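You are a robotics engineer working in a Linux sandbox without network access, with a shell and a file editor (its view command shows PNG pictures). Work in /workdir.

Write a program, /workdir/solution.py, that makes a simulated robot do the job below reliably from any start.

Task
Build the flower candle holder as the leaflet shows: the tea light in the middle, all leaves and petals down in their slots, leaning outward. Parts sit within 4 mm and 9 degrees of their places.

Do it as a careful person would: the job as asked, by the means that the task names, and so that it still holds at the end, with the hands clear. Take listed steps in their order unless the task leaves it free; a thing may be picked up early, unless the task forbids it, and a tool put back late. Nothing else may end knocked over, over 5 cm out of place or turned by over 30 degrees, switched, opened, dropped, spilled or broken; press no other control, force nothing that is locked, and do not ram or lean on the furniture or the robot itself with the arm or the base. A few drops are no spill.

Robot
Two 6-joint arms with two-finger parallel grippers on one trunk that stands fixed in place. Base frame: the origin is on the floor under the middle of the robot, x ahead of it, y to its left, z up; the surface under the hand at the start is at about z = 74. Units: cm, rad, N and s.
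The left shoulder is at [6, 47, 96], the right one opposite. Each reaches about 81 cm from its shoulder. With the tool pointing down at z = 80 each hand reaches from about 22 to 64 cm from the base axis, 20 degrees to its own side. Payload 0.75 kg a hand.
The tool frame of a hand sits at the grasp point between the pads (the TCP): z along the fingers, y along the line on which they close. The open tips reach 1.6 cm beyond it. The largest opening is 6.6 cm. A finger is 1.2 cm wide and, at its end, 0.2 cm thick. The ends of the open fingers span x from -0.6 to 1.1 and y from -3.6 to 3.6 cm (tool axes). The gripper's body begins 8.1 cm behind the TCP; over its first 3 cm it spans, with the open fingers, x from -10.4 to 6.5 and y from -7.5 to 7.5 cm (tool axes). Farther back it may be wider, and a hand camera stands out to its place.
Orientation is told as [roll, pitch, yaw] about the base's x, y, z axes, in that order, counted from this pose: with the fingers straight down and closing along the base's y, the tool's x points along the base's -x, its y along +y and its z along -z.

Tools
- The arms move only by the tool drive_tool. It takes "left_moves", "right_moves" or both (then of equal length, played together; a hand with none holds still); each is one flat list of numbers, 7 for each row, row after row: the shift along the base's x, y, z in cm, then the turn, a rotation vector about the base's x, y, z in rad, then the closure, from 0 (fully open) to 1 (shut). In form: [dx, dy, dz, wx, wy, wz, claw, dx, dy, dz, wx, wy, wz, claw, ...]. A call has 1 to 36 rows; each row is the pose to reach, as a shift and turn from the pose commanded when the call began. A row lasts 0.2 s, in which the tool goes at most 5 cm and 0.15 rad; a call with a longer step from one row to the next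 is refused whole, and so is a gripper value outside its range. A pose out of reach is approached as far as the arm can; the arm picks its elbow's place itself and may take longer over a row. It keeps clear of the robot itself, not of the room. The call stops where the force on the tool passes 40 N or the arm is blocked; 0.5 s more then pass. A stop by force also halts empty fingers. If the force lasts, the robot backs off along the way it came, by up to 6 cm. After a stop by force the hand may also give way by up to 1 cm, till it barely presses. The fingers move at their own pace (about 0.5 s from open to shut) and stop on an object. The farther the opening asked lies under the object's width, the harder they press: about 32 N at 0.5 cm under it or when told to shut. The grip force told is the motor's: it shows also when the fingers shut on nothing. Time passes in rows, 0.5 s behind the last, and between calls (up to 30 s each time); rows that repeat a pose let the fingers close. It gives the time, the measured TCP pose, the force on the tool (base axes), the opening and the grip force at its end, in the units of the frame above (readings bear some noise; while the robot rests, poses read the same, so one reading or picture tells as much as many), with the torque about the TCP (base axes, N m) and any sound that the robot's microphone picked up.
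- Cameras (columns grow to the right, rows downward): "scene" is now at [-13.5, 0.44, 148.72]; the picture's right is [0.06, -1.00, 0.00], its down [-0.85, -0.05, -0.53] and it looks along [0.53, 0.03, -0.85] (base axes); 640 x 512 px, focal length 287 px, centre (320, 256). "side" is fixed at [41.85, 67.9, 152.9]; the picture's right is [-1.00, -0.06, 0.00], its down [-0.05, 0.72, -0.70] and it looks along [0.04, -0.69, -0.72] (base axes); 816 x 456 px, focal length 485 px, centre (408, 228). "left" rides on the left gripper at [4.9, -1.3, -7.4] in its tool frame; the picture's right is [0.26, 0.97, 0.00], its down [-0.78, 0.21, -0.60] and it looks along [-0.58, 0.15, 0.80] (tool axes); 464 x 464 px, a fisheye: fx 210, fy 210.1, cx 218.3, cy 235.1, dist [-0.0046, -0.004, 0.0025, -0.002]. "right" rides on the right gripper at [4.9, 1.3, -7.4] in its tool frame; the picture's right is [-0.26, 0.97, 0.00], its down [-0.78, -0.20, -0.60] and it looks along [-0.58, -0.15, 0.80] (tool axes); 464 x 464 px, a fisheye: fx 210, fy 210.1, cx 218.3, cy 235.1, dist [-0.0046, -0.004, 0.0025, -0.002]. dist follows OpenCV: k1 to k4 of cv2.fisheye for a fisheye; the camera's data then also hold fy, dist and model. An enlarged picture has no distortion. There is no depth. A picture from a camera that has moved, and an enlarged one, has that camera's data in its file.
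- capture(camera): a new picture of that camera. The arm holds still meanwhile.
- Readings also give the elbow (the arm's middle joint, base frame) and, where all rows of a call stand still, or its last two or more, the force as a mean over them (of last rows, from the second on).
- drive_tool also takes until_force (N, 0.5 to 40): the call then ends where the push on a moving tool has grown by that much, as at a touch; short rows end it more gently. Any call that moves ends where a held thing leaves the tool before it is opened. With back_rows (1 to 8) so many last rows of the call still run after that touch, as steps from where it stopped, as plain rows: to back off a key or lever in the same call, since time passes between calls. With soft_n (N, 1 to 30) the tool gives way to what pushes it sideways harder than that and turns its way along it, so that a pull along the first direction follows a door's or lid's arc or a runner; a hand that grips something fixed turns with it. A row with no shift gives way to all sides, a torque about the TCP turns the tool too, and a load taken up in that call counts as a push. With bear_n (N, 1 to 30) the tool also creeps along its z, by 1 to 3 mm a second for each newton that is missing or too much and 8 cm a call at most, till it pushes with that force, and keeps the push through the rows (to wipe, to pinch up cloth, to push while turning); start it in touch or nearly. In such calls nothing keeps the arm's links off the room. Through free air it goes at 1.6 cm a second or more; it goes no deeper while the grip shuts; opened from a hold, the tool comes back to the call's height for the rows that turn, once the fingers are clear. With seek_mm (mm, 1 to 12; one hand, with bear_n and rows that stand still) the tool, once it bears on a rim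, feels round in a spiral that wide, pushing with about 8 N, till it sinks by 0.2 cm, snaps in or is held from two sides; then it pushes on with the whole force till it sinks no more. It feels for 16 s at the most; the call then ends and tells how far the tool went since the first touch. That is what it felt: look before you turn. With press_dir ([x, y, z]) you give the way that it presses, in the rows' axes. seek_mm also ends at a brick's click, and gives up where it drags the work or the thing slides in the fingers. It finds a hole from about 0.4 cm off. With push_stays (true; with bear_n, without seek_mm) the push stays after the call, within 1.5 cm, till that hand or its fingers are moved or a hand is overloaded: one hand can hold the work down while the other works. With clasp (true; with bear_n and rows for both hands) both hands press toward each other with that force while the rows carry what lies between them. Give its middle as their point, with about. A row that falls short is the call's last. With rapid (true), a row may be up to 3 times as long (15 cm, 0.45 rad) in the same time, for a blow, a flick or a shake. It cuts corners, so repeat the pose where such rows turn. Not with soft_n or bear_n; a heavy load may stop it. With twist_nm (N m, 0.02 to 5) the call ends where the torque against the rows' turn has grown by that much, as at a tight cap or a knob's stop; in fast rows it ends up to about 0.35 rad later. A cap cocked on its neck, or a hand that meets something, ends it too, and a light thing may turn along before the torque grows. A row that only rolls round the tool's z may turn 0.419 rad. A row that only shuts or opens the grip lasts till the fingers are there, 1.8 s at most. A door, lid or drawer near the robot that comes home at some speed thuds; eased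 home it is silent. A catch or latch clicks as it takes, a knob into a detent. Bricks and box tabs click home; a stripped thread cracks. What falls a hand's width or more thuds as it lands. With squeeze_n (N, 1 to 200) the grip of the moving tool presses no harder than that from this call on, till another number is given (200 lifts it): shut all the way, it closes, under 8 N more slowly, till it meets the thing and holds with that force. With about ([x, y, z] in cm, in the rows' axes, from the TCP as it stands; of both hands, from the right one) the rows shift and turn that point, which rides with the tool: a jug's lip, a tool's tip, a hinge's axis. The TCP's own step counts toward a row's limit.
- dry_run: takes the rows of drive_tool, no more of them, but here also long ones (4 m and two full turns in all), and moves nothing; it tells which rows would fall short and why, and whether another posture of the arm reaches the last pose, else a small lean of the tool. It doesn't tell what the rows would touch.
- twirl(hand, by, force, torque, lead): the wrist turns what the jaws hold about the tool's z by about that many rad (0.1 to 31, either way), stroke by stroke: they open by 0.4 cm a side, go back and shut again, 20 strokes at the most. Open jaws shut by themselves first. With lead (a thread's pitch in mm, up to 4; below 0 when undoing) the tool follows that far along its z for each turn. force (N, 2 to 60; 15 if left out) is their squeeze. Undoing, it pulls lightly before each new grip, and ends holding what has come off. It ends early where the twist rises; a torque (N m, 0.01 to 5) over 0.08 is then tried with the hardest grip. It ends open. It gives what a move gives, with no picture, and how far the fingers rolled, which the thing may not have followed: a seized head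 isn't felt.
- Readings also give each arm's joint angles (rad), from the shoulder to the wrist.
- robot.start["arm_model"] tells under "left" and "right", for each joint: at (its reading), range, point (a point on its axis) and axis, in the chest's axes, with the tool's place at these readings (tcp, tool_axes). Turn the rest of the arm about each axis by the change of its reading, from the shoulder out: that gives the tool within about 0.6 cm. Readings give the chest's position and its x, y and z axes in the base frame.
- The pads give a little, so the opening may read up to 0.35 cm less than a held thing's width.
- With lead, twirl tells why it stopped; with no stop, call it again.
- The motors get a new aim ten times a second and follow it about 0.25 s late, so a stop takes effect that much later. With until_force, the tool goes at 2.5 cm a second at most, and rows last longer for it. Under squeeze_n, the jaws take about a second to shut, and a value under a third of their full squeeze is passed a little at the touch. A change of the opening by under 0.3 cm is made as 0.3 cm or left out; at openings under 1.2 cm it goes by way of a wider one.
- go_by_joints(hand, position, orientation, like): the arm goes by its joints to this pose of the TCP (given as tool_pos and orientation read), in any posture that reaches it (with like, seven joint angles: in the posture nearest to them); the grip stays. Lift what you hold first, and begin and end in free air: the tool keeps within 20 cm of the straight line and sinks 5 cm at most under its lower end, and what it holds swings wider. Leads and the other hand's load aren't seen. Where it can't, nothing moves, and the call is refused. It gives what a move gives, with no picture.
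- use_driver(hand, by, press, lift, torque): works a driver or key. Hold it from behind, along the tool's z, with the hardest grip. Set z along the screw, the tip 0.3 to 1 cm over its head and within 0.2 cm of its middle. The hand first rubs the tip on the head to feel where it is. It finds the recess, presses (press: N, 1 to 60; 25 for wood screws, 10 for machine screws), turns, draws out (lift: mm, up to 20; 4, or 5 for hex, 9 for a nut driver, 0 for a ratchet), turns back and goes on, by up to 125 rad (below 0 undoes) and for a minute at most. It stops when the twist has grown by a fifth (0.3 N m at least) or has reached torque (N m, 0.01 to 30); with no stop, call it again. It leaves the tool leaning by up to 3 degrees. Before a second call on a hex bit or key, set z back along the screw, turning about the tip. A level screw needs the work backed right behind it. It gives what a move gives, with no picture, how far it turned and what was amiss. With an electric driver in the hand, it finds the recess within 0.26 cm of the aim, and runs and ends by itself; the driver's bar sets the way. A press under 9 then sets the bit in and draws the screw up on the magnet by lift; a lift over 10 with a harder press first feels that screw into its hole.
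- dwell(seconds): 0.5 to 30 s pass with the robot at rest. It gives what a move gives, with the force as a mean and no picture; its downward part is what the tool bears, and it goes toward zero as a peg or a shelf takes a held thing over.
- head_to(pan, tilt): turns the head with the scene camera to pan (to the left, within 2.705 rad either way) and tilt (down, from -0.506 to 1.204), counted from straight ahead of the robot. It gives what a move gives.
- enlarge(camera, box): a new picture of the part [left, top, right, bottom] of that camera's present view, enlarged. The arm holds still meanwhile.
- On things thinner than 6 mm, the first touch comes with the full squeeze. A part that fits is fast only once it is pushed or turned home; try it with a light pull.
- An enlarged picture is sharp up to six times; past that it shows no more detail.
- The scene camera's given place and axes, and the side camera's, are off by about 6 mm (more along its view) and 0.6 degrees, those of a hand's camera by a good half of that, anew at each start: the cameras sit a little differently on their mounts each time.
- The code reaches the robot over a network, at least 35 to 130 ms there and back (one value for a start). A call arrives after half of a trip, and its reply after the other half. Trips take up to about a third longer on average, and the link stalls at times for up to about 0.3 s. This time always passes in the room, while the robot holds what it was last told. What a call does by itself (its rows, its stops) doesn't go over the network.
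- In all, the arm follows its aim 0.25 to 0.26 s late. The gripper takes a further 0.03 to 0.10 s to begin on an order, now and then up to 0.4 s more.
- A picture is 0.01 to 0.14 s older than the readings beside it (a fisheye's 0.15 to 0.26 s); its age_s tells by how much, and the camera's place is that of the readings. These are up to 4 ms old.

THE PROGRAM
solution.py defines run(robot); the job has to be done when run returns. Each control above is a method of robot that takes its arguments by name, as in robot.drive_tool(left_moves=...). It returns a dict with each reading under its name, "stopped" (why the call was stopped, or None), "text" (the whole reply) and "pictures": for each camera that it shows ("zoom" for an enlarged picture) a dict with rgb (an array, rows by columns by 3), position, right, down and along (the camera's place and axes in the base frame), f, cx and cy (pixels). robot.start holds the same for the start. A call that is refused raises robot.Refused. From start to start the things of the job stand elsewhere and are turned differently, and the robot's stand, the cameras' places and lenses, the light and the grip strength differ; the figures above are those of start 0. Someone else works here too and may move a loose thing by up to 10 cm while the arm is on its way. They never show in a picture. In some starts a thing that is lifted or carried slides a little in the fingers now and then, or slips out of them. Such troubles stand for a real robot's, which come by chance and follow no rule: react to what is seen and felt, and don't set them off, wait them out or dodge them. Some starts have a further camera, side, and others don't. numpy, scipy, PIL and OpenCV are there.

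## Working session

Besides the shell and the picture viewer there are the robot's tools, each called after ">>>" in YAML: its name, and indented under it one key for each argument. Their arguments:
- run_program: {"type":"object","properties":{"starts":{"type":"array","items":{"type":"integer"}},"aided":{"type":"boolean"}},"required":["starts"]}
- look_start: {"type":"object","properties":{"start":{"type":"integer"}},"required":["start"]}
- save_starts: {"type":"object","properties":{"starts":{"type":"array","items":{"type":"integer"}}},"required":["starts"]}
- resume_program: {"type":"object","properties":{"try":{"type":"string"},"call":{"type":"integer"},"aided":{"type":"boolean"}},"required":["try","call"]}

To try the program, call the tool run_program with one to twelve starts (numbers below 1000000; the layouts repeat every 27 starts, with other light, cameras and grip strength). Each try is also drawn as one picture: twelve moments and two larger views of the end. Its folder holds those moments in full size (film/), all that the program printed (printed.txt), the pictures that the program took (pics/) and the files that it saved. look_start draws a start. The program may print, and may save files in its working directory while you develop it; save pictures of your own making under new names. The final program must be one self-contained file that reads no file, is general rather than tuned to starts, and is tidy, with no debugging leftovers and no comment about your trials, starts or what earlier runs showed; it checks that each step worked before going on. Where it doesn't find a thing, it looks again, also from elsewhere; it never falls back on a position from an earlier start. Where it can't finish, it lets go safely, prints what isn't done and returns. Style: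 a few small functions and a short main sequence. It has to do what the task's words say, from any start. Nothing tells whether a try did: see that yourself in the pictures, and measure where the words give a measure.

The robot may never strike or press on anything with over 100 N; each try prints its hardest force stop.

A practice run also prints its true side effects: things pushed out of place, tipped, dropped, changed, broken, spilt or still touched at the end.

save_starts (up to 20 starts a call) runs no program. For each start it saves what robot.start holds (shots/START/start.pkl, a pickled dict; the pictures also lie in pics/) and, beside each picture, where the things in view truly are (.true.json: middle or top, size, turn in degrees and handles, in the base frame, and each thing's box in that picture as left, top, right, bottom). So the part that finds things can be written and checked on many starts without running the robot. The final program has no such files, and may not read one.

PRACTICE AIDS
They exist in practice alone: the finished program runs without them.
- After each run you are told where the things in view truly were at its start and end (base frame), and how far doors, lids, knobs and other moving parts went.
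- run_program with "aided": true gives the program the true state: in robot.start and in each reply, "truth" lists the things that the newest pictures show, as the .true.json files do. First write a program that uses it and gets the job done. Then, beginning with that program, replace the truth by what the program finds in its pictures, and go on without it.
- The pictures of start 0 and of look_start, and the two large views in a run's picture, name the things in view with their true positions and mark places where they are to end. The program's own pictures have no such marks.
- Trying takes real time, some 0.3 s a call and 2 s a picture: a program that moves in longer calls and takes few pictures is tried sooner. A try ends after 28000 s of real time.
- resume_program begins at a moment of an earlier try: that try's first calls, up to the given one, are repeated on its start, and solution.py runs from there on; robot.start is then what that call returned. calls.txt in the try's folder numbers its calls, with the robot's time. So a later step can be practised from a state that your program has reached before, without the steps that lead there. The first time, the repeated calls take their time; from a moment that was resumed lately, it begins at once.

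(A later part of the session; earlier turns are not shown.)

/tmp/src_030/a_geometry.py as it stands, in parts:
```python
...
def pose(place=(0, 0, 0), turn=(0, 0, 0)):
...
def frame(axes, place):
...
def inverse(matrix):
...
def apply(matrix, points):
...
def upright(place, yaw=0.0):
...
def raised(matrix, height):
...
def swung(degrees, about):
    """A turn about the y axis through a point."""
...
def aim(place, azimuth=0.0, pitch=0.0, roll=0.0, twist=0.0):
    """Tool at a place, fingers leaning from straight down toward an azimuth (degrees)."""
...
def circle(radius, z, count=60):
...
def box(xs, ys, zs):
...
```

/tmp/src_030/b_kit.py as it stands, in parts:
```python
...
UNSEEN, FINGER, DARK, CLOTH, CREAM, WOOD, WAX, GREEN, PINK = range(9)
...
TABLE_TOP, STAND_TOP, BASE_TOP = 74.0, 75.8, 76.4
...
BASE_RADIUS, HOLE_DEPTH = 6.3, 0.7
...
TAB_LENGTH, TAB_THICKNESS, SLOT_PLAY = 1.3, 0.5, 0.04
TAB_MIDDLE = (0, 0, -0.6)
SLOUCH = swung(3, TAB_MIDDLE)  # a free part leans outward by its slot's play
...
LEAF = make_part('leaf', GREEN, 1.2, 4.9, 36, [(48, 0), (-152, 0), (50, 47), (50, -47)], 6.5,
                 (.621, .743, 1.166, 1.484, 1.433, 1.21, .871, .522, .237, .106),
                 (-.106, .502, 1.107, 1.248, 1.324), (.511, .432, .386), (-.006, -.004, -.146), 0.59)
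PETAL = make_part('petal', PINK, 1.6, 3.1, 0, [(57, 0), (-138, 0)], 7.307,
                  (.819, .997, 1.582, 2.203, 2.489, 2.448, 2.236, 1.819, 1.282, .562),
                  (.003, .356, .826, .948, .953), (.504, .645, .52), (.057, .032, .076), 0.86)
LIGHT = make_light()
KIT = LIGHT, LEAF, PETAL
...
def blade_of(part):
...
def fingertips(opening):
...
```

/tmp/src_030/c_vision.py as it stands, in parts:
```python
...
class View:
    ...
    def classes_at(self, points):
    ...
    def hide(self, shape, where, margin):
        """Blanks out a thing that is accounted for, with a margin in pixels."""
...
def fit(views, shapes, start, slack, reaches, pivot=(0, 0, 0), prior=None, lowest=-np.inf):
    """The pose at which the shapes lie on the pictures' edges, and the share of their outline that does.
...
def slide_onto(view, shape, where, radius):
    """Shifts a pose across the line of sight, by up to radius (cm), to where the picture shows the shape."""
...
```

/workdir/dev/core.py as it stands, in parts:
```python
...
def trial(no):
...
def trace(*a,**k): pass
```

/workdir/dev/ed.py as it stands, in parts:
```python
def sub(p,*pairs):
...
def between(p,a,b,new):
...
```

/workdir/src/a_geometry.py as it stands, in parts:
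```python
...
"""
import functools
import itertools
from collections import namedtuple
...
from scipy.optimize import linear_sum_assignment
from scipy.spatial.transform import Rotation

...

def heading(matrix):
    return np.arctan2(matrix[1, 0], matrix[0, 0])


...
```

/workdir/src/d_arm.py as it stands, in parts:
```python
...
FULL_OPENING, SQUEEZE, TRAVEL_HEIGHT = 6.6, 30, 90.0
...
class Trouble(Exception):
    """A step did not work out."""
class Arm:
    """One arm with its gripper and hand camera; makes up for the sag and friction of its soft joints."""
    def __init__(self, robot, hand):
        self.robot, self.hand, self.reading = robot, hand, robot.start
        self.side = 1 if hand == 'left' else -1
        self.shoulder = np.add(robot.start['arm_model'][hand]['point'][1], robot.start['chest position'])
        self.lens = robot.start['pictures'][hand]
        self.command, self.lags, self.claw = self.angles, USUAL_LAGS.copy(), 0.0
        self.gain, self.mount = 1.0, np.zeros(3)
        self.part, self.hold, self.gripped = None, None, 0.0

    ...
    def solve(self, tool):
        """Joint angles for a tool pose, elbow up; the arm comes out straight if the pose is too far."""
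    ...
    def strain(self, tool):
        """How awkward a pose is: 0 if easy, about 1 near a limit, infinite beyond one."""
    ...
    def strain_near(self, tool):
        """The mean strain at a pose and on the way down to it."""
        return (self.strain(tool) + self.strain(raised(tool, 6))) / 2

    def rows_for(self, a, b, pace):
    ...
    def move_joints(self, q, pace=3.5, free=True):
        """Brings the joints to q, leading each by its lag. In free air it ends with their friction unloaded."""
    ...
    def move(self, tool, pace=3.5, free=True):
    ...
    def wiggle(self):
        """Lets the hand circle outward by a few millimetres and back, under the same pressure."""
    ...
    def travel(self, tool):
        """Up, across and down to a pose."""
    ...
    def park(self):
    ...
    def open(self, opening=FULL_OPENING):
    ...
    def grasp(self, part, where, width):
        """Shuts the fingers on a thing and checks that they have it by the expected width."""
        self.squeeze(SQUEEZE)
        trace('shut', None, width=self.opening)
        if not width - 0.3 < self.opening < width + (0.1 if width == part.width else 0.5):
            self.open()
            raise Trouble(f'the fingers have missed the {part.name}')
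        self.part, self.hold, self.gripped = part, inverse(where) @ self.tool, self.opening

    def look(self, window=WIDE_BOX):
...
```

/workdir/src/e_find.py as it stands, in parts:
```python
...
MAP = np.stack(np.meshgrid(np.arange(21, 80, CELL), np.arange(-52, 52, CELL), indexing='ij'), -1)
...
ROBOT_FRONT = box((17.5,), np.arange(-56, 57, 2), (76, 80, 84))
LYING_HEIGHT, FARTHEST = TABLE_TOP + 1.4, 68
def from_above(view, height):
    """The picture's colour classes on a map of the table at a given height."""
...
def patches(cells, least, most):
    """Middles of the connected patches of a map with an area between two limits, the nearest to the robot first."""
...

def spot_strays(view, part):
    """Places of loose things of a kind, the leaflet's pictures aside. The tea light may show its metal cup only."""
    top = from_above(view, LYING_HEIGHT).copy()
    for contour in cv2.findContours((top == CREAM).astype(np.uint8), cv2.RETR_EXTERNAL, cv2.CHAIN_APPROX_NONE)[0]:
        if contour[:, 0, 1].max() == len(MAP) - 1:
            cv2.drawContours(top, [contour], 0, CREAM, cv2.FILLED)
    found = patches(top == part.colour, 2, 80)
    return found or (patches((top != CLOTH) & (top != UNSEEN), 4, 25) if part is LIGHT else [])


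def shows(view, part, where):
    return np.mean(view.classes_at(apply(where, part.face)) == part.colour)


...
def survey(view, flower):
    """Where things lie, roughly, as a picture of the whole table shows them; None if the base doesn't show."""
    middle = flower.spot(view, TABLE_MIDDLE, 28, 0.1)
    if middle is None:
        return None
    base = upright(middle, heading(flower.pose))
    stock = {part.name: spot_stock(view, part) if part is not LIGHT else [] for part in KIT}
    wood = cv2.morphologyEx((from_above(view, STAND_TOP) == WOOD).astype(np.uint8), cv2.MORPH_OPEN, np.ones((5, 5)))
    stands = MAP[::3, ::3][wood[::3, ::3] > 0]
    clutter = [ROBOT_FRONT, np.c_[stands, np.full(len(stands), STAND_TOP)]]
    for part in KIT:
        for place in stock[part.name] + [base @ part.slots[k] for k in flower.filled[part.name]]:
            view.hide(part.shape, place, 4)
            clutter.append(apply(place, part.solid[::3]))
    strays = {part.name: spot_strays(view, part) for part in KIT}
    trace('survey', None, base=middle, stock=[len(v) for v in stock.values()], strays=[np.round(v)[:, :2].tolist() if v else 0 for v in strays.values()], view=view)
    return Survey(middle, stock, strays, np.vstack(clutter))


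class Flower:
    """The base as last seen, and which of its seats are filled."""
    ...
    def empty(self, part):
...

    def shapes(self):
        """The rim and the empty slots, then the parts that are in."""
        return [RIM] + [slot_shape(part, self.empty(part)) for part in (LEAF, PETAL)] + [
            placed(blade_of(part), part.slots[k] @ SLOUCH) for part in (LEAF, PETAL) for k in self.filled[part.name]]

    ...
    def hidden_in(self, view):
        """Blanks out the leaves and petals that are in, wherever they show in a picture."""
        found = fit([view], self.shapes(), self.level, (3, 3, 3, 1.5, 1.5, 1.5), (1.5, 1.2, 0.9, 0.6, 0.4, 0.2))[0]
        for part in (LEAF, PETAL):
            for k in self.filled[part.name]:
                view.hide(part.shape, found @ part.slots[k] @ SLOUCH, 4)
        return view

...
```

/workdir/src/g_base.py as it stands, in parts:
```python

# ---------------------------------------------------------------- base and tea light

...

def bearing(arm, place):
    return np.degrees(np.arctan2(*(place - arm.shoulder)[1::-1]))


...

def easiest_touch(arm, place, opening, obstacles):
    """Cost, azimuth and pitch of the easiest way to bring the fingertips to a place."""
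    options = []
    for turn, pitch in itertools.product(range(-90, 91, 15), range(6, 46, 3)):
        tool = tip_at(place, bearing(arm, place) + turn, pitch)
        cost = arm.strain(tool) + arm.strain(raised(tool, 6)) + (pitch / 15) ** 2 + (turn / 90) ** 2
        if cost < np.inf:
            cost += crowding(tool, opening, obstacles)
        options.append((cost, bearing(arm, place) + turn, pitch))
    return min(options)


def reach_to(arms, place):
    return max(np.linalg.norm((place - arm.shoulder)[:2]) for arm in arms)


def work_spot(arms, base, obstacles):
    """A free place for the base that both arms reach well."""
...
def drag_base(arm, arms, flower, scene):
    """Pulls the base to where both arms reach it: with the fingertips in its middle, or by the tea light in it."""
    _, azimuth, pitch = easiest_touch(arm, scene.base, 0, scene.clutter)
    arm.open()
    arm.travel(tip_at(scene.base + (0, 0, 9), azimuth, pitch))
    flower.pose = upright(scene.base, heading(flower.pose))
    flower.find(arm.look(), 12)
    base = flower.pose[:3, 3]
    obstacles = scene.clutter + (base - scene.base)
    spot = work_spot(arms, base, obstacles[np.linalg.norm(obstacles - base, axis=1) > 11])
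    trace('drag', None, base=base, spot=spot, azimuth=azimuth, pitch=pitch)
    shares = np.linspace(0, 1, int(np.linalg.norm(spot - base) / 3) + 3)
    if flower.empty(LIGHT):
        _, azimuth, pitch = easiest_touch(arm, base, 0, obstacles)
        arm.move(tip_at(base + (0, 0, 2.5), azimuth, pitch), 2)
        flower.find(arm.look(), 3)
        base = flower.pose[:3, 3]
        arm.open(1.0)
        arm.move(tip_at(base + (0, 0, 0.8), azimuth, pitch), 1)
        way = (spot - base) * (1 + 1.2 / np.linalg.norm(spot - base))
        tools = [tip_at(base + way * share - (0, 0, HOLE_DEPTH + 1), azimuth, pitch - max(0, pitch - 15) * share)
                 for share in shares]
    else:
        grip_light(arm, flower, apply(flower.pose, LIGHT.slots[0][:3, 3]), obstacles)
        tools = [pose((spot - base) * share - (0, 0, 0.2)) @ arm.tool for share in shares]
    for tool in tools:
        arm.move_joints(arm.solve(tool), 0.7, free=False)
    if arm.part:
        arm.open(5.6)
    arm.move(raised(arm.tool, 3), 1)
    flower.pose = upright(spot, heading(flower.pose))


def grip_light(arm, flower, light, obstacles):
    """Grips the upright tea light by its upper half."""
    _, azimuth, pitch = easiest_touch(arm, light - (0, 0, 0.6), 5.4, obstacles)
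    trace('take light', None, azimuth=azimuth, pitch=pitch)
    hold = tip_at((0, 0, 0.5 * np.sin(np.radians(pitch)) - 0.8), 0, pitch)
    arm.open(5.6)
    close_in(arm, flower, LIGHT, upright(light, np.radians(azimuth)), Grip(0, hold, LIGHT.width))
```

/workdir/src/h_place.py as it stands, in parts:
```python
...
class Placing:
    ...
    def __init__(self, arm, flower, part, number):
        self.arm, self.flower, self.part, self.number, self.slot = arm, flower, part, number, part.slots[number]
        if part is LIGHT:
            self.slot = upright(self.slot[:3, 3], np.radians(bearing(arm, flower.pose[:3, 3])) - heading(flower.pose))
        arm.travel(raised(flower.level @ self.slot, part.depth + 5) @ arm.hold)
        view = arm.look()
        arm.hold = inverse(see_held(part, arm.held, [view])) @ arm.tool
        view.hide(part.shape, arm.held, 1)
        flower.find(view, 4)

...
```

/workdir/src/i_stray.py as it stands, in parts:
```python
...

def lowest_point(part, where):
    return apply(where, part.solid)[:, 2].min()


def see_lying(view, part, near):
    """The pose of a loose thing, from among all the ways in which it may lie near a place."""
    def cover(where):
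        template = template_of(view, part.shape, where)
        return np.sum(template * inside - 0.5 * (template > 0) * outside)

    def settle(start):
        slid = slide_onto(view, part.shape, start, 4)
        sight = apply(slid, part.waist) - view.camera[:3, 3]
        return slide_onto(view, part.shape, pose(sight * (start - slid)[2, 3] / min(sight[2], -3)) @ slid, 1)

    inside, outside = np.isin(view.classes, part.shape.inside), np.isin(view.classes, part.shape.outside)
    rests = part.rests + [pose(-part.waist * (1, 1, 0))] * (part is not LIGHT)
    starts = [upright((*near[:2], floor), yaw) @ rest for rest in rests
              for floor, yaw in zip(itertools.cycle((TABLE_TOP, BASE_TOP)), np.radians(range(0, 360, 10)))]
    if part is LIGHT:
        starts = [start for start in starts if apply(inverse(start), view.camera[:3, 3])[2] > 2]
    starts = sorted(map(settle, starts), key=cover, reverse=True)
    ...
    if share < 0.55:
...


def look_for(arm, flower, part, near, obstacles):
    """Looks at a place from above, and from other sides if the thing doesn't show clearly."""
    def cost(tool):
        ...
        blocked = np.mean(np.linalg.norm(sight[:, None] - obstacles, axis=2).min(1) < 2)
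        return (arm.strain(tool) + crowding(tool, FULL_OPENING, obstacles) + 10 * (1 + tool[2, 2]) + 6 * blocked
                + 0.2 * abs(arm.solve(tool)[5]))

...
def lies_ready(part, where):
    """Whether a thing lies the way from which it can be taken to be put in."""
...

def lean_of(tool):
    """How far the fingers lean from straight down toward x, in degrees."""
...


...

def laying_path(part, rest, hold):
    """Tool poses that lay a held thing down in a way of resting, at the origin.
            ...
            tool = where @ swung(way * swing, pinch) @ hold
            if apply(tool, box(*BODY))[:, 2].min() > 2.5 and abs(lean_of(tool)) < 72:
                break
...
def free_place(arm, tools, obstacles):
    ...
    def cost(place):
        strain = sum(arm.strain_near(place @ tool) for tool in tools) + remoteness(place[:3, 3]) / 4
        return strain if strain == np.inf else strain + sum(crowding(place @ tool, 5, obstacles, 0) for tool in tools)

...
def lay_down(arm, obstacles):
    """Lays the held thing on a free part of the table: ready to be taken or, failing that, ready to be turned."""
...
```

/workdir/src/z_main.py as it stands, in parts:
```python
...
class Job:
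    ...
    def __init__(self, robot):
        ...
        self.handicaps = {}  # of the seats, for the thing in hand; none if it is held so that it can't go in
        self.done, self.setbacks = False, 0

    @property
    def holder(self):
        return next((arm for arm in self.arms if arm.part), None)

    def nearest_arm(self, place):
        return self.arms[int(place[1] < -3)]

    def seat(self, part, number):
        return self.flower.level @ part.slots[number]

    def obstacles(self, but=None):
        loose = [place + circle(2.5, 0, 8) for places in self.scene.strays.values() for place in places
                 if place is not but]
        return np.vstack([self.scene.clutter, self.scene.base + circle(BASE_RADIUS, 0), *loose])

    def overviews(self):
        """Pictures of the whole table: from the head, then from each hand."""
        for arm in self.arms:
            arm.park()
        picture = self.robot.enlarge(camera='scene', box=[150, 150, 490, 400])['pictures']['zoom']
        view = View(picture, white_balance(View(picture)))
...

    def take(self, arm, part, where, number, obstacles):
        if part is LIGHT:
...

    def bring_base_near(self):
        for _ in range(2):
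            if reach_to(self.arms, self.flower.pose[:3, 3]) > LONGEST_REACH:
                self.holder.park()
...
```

```bash
cd /workdir/dev; cp -r ../src /tmp/src_032; cat > ../src/f_pick.py <<'EOF'


# ---------------------------------------------------------------- grips

# 'hold' is the tool's pose in the gripped thing's frame.
Grip = namedtuple('Grip', 'cost hold width')
FINGERTIP, PAD = np.array([0.3, 0.0, 1.58]), np.array([0.25, 0.0, 1.1])
BODY = box((-10.4, 6.5), (-7.5, 7.5), (-20.0, -8.1))
GRIP_PLAY = 1.7


def bearing(arm, place):
    return np.degrees(np.arctan2(*(place - arm.shoulder)[1::-1]))


def tip_at(place, azimuth, pitch):
    """The tool's pose with the middle of its fingertips at a place."""
    return aim(place, azimuth, pitch) @ pose(-FINGERTIP)


def pinching(middle, width):
    """The tool's pose that has both pads on a thing's edges, given with its origin midway between them."""
    return middle @ pose((0, 0, width / 2 * abs(middle[1, 2])) - PAD)


def lean_of(tool):
    """How far the fingers lean from straight down toward x, in degrees."""
    return (np.degrees(np.arctan2(tool[0, 2], -tool[2, 2])) + 110) % 360 - 110


def placing_grips(part):
    """Grips with which a thing can be put in: on a blade's edges where it is widest, on the light's upper half."""
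    if part is LIGHT:
        return [Grip((pitch / 15) ** 2 + (turn / 90) ** 2,
                     tip_at((0, 0, 0.5 * np.sin(np.radians(pitch)) - 0.8), turn, pitch), part.width)
                for turn in range(-90, 91, 15) for pitch in range(6, 46, 3)]
    return [Grip((pitch - 22) ** 2 / 100 + roll ** 2 / 80 + twist ** 2 / 150,
                 pinching(aim(part.waist, 0, pitch, roll, twist), part.width), part.width)
            for pitch in range(10, 39, 4) for roll in (0, -8, 8, -15, 15) for twist in (0, -7, 7, -14, 14)]


def fetching_grips(part):
    """Grips across a thing's waist or tab from all round, rated by how well it shows and can be laid down."""
    pinches = [(part.waist, part.width, roll) for roll in (0, -8, 8)]
    pinches += [(TAB_MIDDLE, part.tab, roll) for roll in (0, -12, 12, -24, 24) if part is not LIGHT]
    grips = []
    for (point, width, roll), pitch, twist in itertools.product(pinches, range(-180, 180, 8), (0, np.pi)):
        hold = pinching(aim(point, 0, pitch) @ pose(turn=(np.radians(roll), 0, 0)) @ pose(turn=(0, 0, twist)), width)
        lean, hidden = lean_of(part.rests[0] @ hold) * np.cos(twist), -apply(inverse(hold), part.waist)[0]
        grips.append(Grip(roll ** 2 / 200 + max(0, hidden) + max(0, -lean - 30, lean - 50) / 10, hold, width))
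    return grips


PLACING_GRIPS = {part.name: placing_grips(part) for part in KIT}
FETCHING_GRIPS = {part.name: fetching_grips(part) for part in KIT}


def crowding(tool, obstacles, width, floor=TABLE_TOP):
    """The cost of nearing obstacles or the floor, for a gripper whose wedge-shaped fingers close on a width."""
    x, y, z = apply(inverse(tool), obstacles).T
    y, back, opening = np.abs(y), FINGERTIP[2] - z, min(FULL_OPENING, width + GRIP_PLAY)
    fingers = np.max([-back, back - 10, np.abs(x - 0.3) - 0.6 - 0.15 * back,
                      width / 2 - y, 0.92 * (y - opening / 2 - 0.2) - 0.4 * back], 0).min()
    body = np.max([z + 7.2, np.abs(x + 2) - 8.5, y - 7.5], 0).min()
    tips, underside = (apply(tool, points)[..., 2].min() - floor for points in (fingertips(opening).pieces, BODY))
    return 15 * min(0, fingers - 0.7) ** 2 + 20 * min(0, tips) ** 2 + 4 * min(0, body - 2, underside - 2) ** 2


def seat_strain(arm, seat, hold):
    """How awkward it is to bring a hold to a seat, which may turn out to lie a little differently."""
    turned = [min(12, arm.strain(seat @ pose(turn=(0, -0.09, yaw)) @ hold)) for yaw in (-0.11, 0.11)]
    return (arm.strain_near(seat @ hold) + np.mean(turned)) / 2


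# ---------------------------------------------------------------- taking things

def stands(where):
    return where[2, 2] > 0.95


def lowest_point(part, where):
    return apply(where, part.solid)[:, 2].min()


def see_loose(view, part, guess, radius):
    """The pose of a thing that lies or stands within a radius of a guess."""
    if part is LIGHT:
        shape, slack, lowest = part.shape, (5, 5, 0.1), -np.inf
    elif stands(guess):
        shape, slack, lowest = blade_of(part), (3, 1.2, 2), 0.3
    else:
        shape, slack, lowest = part.shape, (2.5 + radius,) * 3, -np.inf
    reaches = (0.8, 0.6) * (radius > 1) + (0.4, 0.3, 0.2, 0.1, 0.05)
    start = slide_onto(view, shape, guess, radius)
    where, share = fit([view], [shape], start, (*slack, 3, 3, 3), reaches, part.waist, lowest=lowest)
    trace('loose', where, share=share, moved=(where - guess)[:3, 3], view=view, shapes=[shape])
    if share < 0.45:
        raise Trouble(f'the {part.name} is not where it was')
    return where


def see_held(part, guess, views, lowest=-np.inf):
    """The pose of a held part, which may have swung between the pads; it doesn't show below 'lowest'."""
    slack, tries = (2, 3, 2, .2, .2, .2), []
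    for swing in (0, 15, -15, 30, -30):
        start = guess @ swung(swing, part.waist)
        tries.append(fit(views[:1], [part.shape], start, slack, (0.4, 0.3, 0.2, 0.1), part.waist, lowest=lowest))
        if tries[-1][1] > 0.75:
            break
    where, share = max(tries, key=lambda found: found[1] + 0.15 * (found is tries[0]))
    trace('  held', None, share=share, tries=len(tries), rel=inverse(guess @ pose(part.waist)) @ where @ pose(part.waist), view=views[0], shapes=[part.shape], pose=where)
    if share < 0.45:
        raise Trouble(f'the {part.name} has shifted in the fingers')
    return fit(views, [part.shape], where, slack, (0.1, 0.05, 0.03), part.waist, lowest=lowest)[0]


class Picking:
    """A thing about to be taken; the hand's camera keeps its pose, 'where', up to date."""

    def __init__(self, arm, flower, clutter, part, where):
        self.arm, self.flower, self.clutter, self.part, self.where = arm, flower, clutter, part, where
        if part is LIGHT and stands(where):
            self.where = upright(where[:3, 3], np.radians(bearing(arm, where[:3, 3])))

    @property
    def obstacles(self):
        return np.vstack([self.clutter, self.flower.solid])

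    def best(self, grips, seat=None):
        """Cost and grip of the easiest way to take the thing, and to bring it to a seat if one is given."""
        arm, obstacles, floor, best = self.arm, self.obstacles, lowest_point(self.part, self.where), (np.inf, None)
        for grip in sorted(grips, key=lambda grip: grip.cost):
            tool, cost = self.where @ grip.hold, grip.cost
            if cost < best[0] and tool[2, 2] < -0.6:
                cost += arm.strain_near(tool) + arm.reluctance(tool)
                cost += 4 * (1 + tool[2, 2]) if seat is None else seat_strain(arm, seat, grip.hold)
                if cost < best[0]:
                    cost += crowding(tool, obstacles, grip.width, floor)
                    best = min(best, (cost, grip), key=lambda option: option[0])
        return best

    def approach(self, grip, gap, radius):
        """Brings the fingers to a gap short of their grip, and looks again."""
        tool = self.where @ grip.hold @ pose((0, 0, -gap))
        self.arm.travel(tool) if gap > 5 else self.arm.move(tool, 1.5 if gap else 1)
        self.where = see_loose(self.flower.hidden_in(self.arm.look()), self.part, self.where, radius)

    def grip(self, grips, seat=None):
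        """Closes in on the thing with the best of some grips and shuts the fingers."""
        arm, (cost, grip) = self.arm, self.best(grips, seat)
        if grip is None:
            raise Trouble(f'the {self.part.name} is out of reach')
        arm.missed.append(self.where @ grip.hold)
        arm.open(grip.width + GRIP_PLAY)
        self.approach(grip, 7, 5)
        tried = arm.missed.pop()
        alike = [other for other in grips if other.width == grip.width and angle_between(other.hold, grip.hold) < 0.5]
        cost, other = self.best(alike, seat)
        grip = other or grip
        arm.missed.append(self.where @ grip.hold)
        trace('plan', None, cost=cost, hand=arm.hand, width=grip.width, lean=lean_of(self.part.rests[0] @ grip.hold), slope=np.degrees(np.arccos(-(self.where @ grip.hold)[2, 2])), roll=np.degrees(np.arcsin(grip.hold[1, 2])), flip=grip.hold[1, 1] < 0, crowd=crowding(self.where @ grip.hold, self.obstacles, grip.width, lowest_point(self.part, self.where)))
        self.approach(grip, 3, 1.5)
        for _ in range(3):
            self.approach(grip, 0, 0.6)
            if np.abs(inverse(self.where @ grip.hold) @ arm.tool)[:3, 3].max() < 0.15:
                break
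        trace('grip', inverse(self.where @ grip.hold) @ arm.tool)
        arm.grasp(self.part, self.where, grip.width)
        if grip.width == self.part.tab:  # the pads set a tab square
            arm.hold = aim(TAB_MIDDLE, 0, lean_of(grip.hold), 0, 180 * (grip.hold[1, 1] < 0)) @ pose(-PAD)

    def take(self, grips, seat=None):
        self.grip(grips, seat)
        self.draw_out() if stands(self.where) and self.part is not LIGHT else self.lift()

    def lift(self):
        """Lifts the thing, first shifting it out from under anything that overhangs it."""
        obstacles, points = KDTree(self.obstacles), apply(self.where, self.part.solid)

        def cost(shift):
            way = [shift * share + (0, 0, 0.5) for share in (0.5, 1)] + [shift + (0, 0, up) for up in range(1, 7)]
            gaps = np.array([obstacles.query(points + step)[0].min() for step in way])
            return np.sum(np.maximum(0, 0.7 - gaps)) + 0.1 * np.linalg.norm(shift)

        shift, start = min([np.zeros(3), *circle(2, 0, 12), *circle(4, 0, 12)], key=cost), self.arm.tool
        trace('out', None, shift=shift, cost=cost(shift), straight=cost(np.zeros(3)))
        for height in (0.5, 4)[not shift.any():]:
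            self.arm.move_joints(self.arm.solve(pose(shift + (0, 0, height)) @ start), 0.7)

    def draw_out(self):
        """Sets a gripped part straight in its slot, where it would jam otherwise, and lifts it clear."""
        arm, part = self.arm, self.part
        standing, tab = arm.held, box((-TAB_THICKNESS / 2,), (-0.3, 0, 0.3), (-0.5, -0.7, -0.9))
        for lean in (-3, -5, -1, -4):
            straight = standing @ swung(lean, TAB_MIDDLE) @ arm.hold
            arm.move(straight, 0.3, free=False)
            arm.move(raised(straight, 2.5), 0.4, free=False)
            for _ in range(2):
                trace('lift', None, rise=arm.tool[2, 3] - straight[2, 3], width=arm.opening)
                view = arm.look()
                if np.mean(view.classes_at(apply(see_held(part, arm.held, [view]), tab)) == part.colour) > 0.7:
                    return
                trace('jam')
                arm.wiggle()
        arm.move(straight, 0.3)
        arm.open()
        raise Trouble(f'the {part.name} is stuck in its slot')
EOF
cat > _e.py <<'EOF'
from ed import *
sub('f_pick.py','''        arm.missed.append(self.where @ grip.hold)
        arm.open(grip.width + GRIP_PLAY)
        self.approach(grip, 7, 5)
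        tried = arm.missed.pop()
        alike = [other for other in grips if other.width == grip.width and angle_between(other.hold, grip.hold) < 0.5]
        cost, other = self.best(alike, seat)
        grip = other or grip
        arm.missed.append(self.where @ grip.hold)
''','''        arm.attempt = self.where @ grip.hold
        arm.open(grip.width + GRIP_PLAY)
        self.approach(grip, 7, 5)
        alike = [other for other in grips if other.width == grip.width and angle_between(other.hold, grip.hold) < 0.5]
        cost, other = self.best(alike, seat)
        grip = other or grip
''','''        arm, (cost, grip) = self.arm, self.best(grips, seat)
        if grip is None:
            raise Trouble(f'the {self.part.name} is out of reach')
        arm.attempt = self.where @ grip.hold
        arm.open''','''        grip = self.best(grips, seat)[1]
        if grip is None:
            raise Trouble(f'the {self.part.name} is out of reach')
        try:
            self.close_in(grip, grips, seat)
        except Trouble:
            self.arm.missed.append(self.where @ grip.hold)
            raise

    def close_in(self, grip, grips, seat):
        arm = self.arm
        arm.open''')
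sub('a_geometry.py','import functools\n','','from scipy.spatial.transform','from scipy.spatial import KDTree\nfrom scipy.spatial.transform','def heading(','''def angle_between(a, b):
    return np.arccos(np.clip((np.sum(a[:3, :3] * b[:3, :3]) - 1) / 2, -1, 1))


def heading(''')
sub('d_arm.py','self.part, self.hold, self.gripped = None, None, 0.0','self.part, self.hold, self.gripped, self.missed = None, None, 0.0, []',
'''        """The mean strain at a pose and on the way down to it."""
        return (self.strain(tool) + self.strain(raised(tool, 6))) / 2
''','''        """The mean strain at a pose and on the ways to it."""
        return (2 * self.strain(tool) + self.strain(raised(tool, 6)) + self.strain(tool @ pose((0, 0, -7)))) / 4

    def reluctance(self, tool):
        """The cost of trying a grip like one that has failed."""
        return sum(6 * np.exp(-(angle_between(tool, other) / 0.5) ** 2 - np.sum((tool - other)[:3, 3] ** 2) / 16)
                   for other in self.missed)
''',"self.part, self.hold, self.gripped = part, inverse(where) @ self.tool, self.opening","self.part, self.hold, self.gripped, self.missed = part, inverse(where) @ self.tool, self.opening, []")
# flower
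sub('e_find.py','''    def shapes(self):''','''    @property
    def solid(self):
        """Points on the base and on the things that are in."""
        base = [circle(radius, 0, int(8 * radius)) for radius in np.arange(BASE_RADIUS, 1, -0.8)]
        parts = [apply(part.slots[k] @ SLOUCH, part.solid) for part in KIT for k in self.filled[part.name]]
        return apply(self.pose, np.vstack([*base, circle(BASE_RADIUS, -1.2), *parts]))

    def shapes(self):''',
'''        found = fit([view], self.shapes(), self.level, (3, 3, 3, 1.5, 1.5, 1.5), (1.5, 1.2, 0.9, 0.6, 0.4, 0.2))[0]
        for part in (LEAF, PETAL):
            for k in self.filled[part.name]:
                view.hide(part.shape, found @''','''        found, share = fit([view], self.shapes(), self.level, (3, 3, 3, 1.5, 1.5, 1.5), (1.5, 1.2, .9, .6, .4, .2))
        if share > 0: trace('  flower', found, share=share, moved=(found - self.pose)[:3, 3])
        if share > 0.5:
            self.pose = found
        for part in (LEAF, PETAL):
            for k in self.filled[part.name]:
                view.hide(part.shape, self.pose @''',
'''        if middle is None:
            raise Trouble('the base is not in view')
        found = upright(middle, heading(self.pose))
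''','''        found = self.level if middle is None else upright(middle, heading(self.pose))
''')
between('e_find.py','def spot_strays','def shows','''def leaflet_cells(view):
    """The part of the map that shows the leaflet, which stands at its far end."""
    pale = (from_above(view, LYING_HEIGHT) == CREAM).astype(np.uint8)
    cells = np.zeros_like(pale)
    for contour in cv2.findContours(cv2.morphologyEx(pale, cv2.MORPH_OPEN, np.ones((3, 3))), cv2.RETR_EXTERNAL,
                                    cv2.CHAIN_APPROX_NONE)[0]:
        if contour[:, 0, 1].max() == len(MAP) - 1:
            cv2.fillConvexPoly(cells, cv2.convexHull(contour), 1)
    return cells > 0


def spot_strays(view, part):
    """Places of loose things of a kind, the leaflet's pictures aside. The tea light may show its metal cup only."""
    top = np.where(leaflet_cells(view), UNSEEN, from_above(view, LYING_HEIGHT))
    found = patches(top == part.colour, 2, 80)
    return found or (patches((top != CLOTH) & (top != UNSEEN), 4, 25) if part is LIGHT else [])


''')
between('e_find.py','    clutter = [ROBOT_FRONT','    strays = {','''    leaflet = MAP[::6, ::6][leaflet_cells(view)[::6, ::6]]
    clutter = [ROBOT_FRONT] + [np.c_[cells, np.full(len(cells), height)] for cells, height in
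                               ((stands, STAND_TOP), (leaflet, 77), (leaflet, 82), (leaflet, 87))]
    for part in KIT:
        clutter += [apply(place, part.solid[::2]) for place in stock[part.name]]
        for place in stock[part.name] + [base @ part.slots[k] @ SLOUCH for k in flower.filled[part.name]]:
            view.hide(part.shape, place, 4)
''')
between('g_base.py','def bearing','def easiest_touch','')
between('g_base.py','def easiest_touch','def reach_to','''def easiest_touch(arm, place, obstacles):
    """Azimuth and pitch of the easiest way to bring the fingertips to a place."""
    def cost(turn, pitch):
        tool = tip_at(place, bearing(arm, place) + turn, pitch)
        return 2 * arm.strain_near(tool) + (pitch / 15) ** 2 + (turn / 90) ** 2 + crowding(tool, obstacles, 0)

    turn, pitch = min(itertools.product(range(-90, 91, 15), range(6, 46, 3)), key=lambda angles: cost(*angles))
    return bearing(arm, place) + turn, pitch


''')
between('g_base.py','def grip_light',None,'')
sub('g_base.py','_, azimuth, pitch = easiest_touch(arm, scene.base, 0, scene.clutter)','azimuth, pitch = easiest_touch(arm, scene.base, scene.clutter)',
'_, azimuth, pitch = easiest_touch(arm, base, 0, obstacles)','azimuth, pitch = easiest_touch(arm, base, scene.clutter)',
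'''    obstacles = scene.clutter + (base - scene.base)
    spot = work_spot(arms, base, obstacles[np.linalg.norm(obstacles - base, axis=1) > 11])''','''    spot = work_spot(arms, base, scene.clutter)''',
'grip_light(arm, flower, apply(flower.pose, LIGHT.slots[0][:3, 3]), obstacles)','Picking(arm, flower, scene.clutter, LIGHT, flower.pose @ LIGHT.slots[0]).grip(PLACING_GRIPS[LIGHT.name])',
'# ---------------------------------------------------------------- base and tea light','\n# ---------------------------------------------------------------- moving the base')
sub('h_place.py',"            self.slot = upright(self.slot[:3, 3], np.radians(bearing(arm, flower.pose[:3, 3])) - heading(flower.pose))",
"""            turn = np.radians(bearing(arm, flower.pose[:3, 3]) + 180) - heading(arm.hold) - heading(flower.pose)
            self.slot = upright(self.slot[:3, 3], turn)""")
between('i_stray.py','def lowest_point','def see_lying','')
between('i_stray.py','def lean_of','def laying_path','')
sub('i_stray.py','crowding(tool, FULL_OPENING, obstacles)','crowding(tool, obstacles, FULL_OPENING)','apply(tool, box(*BODY))','apply(tool, BODY)','crowding(place @ tool, 5, obstacles, 0)','crowding(place @ tool, obstacles, 5, 0)')
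between('z_main.py','    def seat(','    def overviews','''    def seat(self, part, number):
        """A seat's pose for planning; the round tea light goes in turned any way."""
        return None if part is LIGHT else self.flower.level @ part.slots[number]

    def clutter(self, but=None):
        """Points on all that stands about, the flower aside."""
        return np.vstack([self.scene.clutter] + [place + circle(radius, 0, 8) for radius in (1, 2.5) for places in
                                                 self.scene.strays.values() for place in places if place is not but])

    def obstacles(self, but=None):
        return np.vstack([self.clutter(but), self.flower.solid])

''')
between('z_main.py','    def take(self','    def bring_base_near','''    def take(self, picking, number):
        picking.take(PLACING_GRIPS[picking.part.name], self.seat(picking.part, number))
        self.handicaps = {k: 3 * (k != number) for k in self.flower.empty(picking.part)}

    def take_from_stand(self, part):
        """Takes the part nearest to the robot, for the slot that leaves the easiest moves for all."""
        sources, numbers = self.scene.stock[part.name], self.flower.empty(part)
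        arm = self.nearest_arm(sources[0][:3, 3])
        pickings = [Picking(arm, self.flower, ROBOT_FRONT, part, source) for source in sources]
        costs = np.array([[min(99, picking.best(PLACING_GRIPS[part.name], self.seat(part, k))[0]) for k in numbers]
                          for picking in pickings])
        row, column = min(zip(*linear_sum_assignment(costs)), key=lambda pair: sources[pair[0]][0, 3])
        trace('=====', None, part=part.name, cost=costs[row, column], number=numbers[column])
        self.take(pickings[row], numbers[column])

    def ways_to_take(self, picking):
        """Costs of taking a loose thing for each empty seat, and under None of fetching it to lay it down anew."""
        part, where, costs = picking.part, picking.where, {}
        if stands(where) or lies_ready(part, where):
            costs = {k: picking.best(PLACING_GRIPS[part.name], self.seat(part, k))[0] for k in self.flower.empty(part)}
        if not stands(where):
            costs[None] = picking.best(FETCHING_GRIPS[part.name])[0] + 4
        return costs

    def take_loose(self, part, near):
        """Takes a loose thing with the arm that does it best, laying it down anew first if it lies awkwardly."""
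        arm, clutter = self.nearest_arm(near), self.clutter(but=near)
        for _ in range(4):
            where = look_for(arm, self.flower, part, near, np.vstack([clutter, self.flower.solid]))
            pickings = [Picking(each, self.flower, clutter, part, where) for each in self.arms]
            cost, picking, number = min(((cost + 2 * (picking.arm is not arm), picking, number) for picking in pickings
                                      for number, cost in self.ways_to_take(picking).items()), key=lambda way: way[0])
            trace('=====', None, part=part.name + '*', cost=cost, number=number, ready=lies_ready(part, where), hand=picking.arm.hand)
            if picking.arm is not arm:
                arm.park()
                arm = picking.arm
            if number is not None:
                return self.take(picking, number)
            trace('fetch')
            picking.take(FETCHING_GRIPS[part.name])
            near = lay_down(arm, picking.obstacles)
        raise Trouble(f'the {part.name} does not come to lie right')

    def take_next(self, part):
        """Takes a loose thing if any is missing from its stand, else one from the stand."""
        def tries(place):
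            return sum(np.linalg.norm(place - other) < 4 for other in self.tried)

        stock, near = self.scene.stock[part.name], min(self.scene.strays[part.name], key=tries, default=None)
        self.handicaps = {}
        if near is not None and (not stock or len(stock) < len(self.flower.empty(part)) and tries(near) < 4):
            self.tried.append(near)
            self.take_loose(part, near)
        elif stock:
            self.take_from_stand(part)
        else:
            raise Trouble(f'no {part.name} is in view')

''')
sub('z_main.py','self.done, self.setbacks = False, 0','self.tried = []  # places where loose things have been sought\n        self.done, self.setbacks = False, 0','for _ in range(2):\n            if reach','for _ in range(3):\n            if reach')
EOF
python _e.py; sh mk.sh e_slip.py; python - <<'EOF'
import time; t=time.time()
from core import *
print(time.time()-t)
class R: pass
d,V=trial('/workdir/runs/032_start15'); r=R(); r.start=dict(d['start'],pictures={'left':0,'right':0})
fl=Flower(); fl.filled={'tea light':{0},'leaf':{0,1},'petal':set()}; fl.pose=[n for n in d['notes'] if n['tag']=='  track' and n['n']<214][-1]['pose']
sc=survey(V[214],fl); print(sc.strays,sc.clutter.shape,sc.clutter.max(0),fl.solid.shape)
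a=Arm(r,'right'); w=[n for n in d['notes'] if n['tag']=='lying' and n['n']==228][0]['G']
t=time.time(); p=Picking(a,fl,sc.clutter,LEAF,w); c,g=p.best(FETCHING_GRIPS['leaf']); print(c,g.width,time.time()-t)
EOF
```

```text
0.6079990863800049
{'tea light': [], 'leaf': [array([30.096, -3.475, 75.4  ]), array([36.722, -6.582, 75.4  ])], 'petal': []} (1980, 3) [79.5 56.  87. ] (588, 3)
27.30868401193455 1.2 0.03968024253845215
```

```bash
cd /workdir; ls; ls src dev; wc -l src/*; cat dev/mk.sh; ls runs | tail -5
```

```text
__pycache__
dev
pics
runs
shots
solution.py
src
start0
dev:
_e.py
basefine.py
core.py
crop.py
dbg.py
e1.py
e2.py
e3.py
e4.py
e5.py
e6.py
e7.py
e8.py
e_drop.py
e_pad.py
e_slip.py
e_stray.py
e_view.py
ed.py
fitbase.py
fitfinger.py
fitshape.py
fitshape2.py
fittab.py
grips.py
lab.py
lags.py
land.py
layouts.py
leaf_g.npy
lib.py
load.py
mk.sh
mont.py
moves.py
petal_g.npy
plot.py
shape.py
show.py
show2.py
slides.py
snaps.py
summ.py
t.py
tbase.py
tfind.py
tfind2.py
tjam.py
tlag.py
tly.py
tly2.py
todo.py
tseat.py
tseat2.py
tstand.py
tsurvey.py
ttea.py
twax.py
vis0.py
wb.py
wb2.py

src:
a_geometry.py
b_kit.py
c_vision.py
d_arm.py
e_find.py
f_pick.py
g_base.py
h_place.py
i_stray.py
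z_main.py
   81 src/a_geometry.py
   93 src/b_kit.py
  160 src/c_vision.py
  209 src/d_arm.py
  184 src/e_find.py
  212 src/f_pick.py
   64 src/g_base.py
  109 src/h_place.py
  117 src/i_stray.py
  200 src/z_main.py
 1429 total
#!/bin/sh
# usage: mk.sh [experiment.py]  -> debug build
cd /workdir; cat src/[a-z]_*.py $(for f in "$@"; do echo dev/$f; done) dev/dbg.py > solution.py; python -m py_compile solution.py
031_start9
032_start12
032_start13
032_start14
032_start15
```

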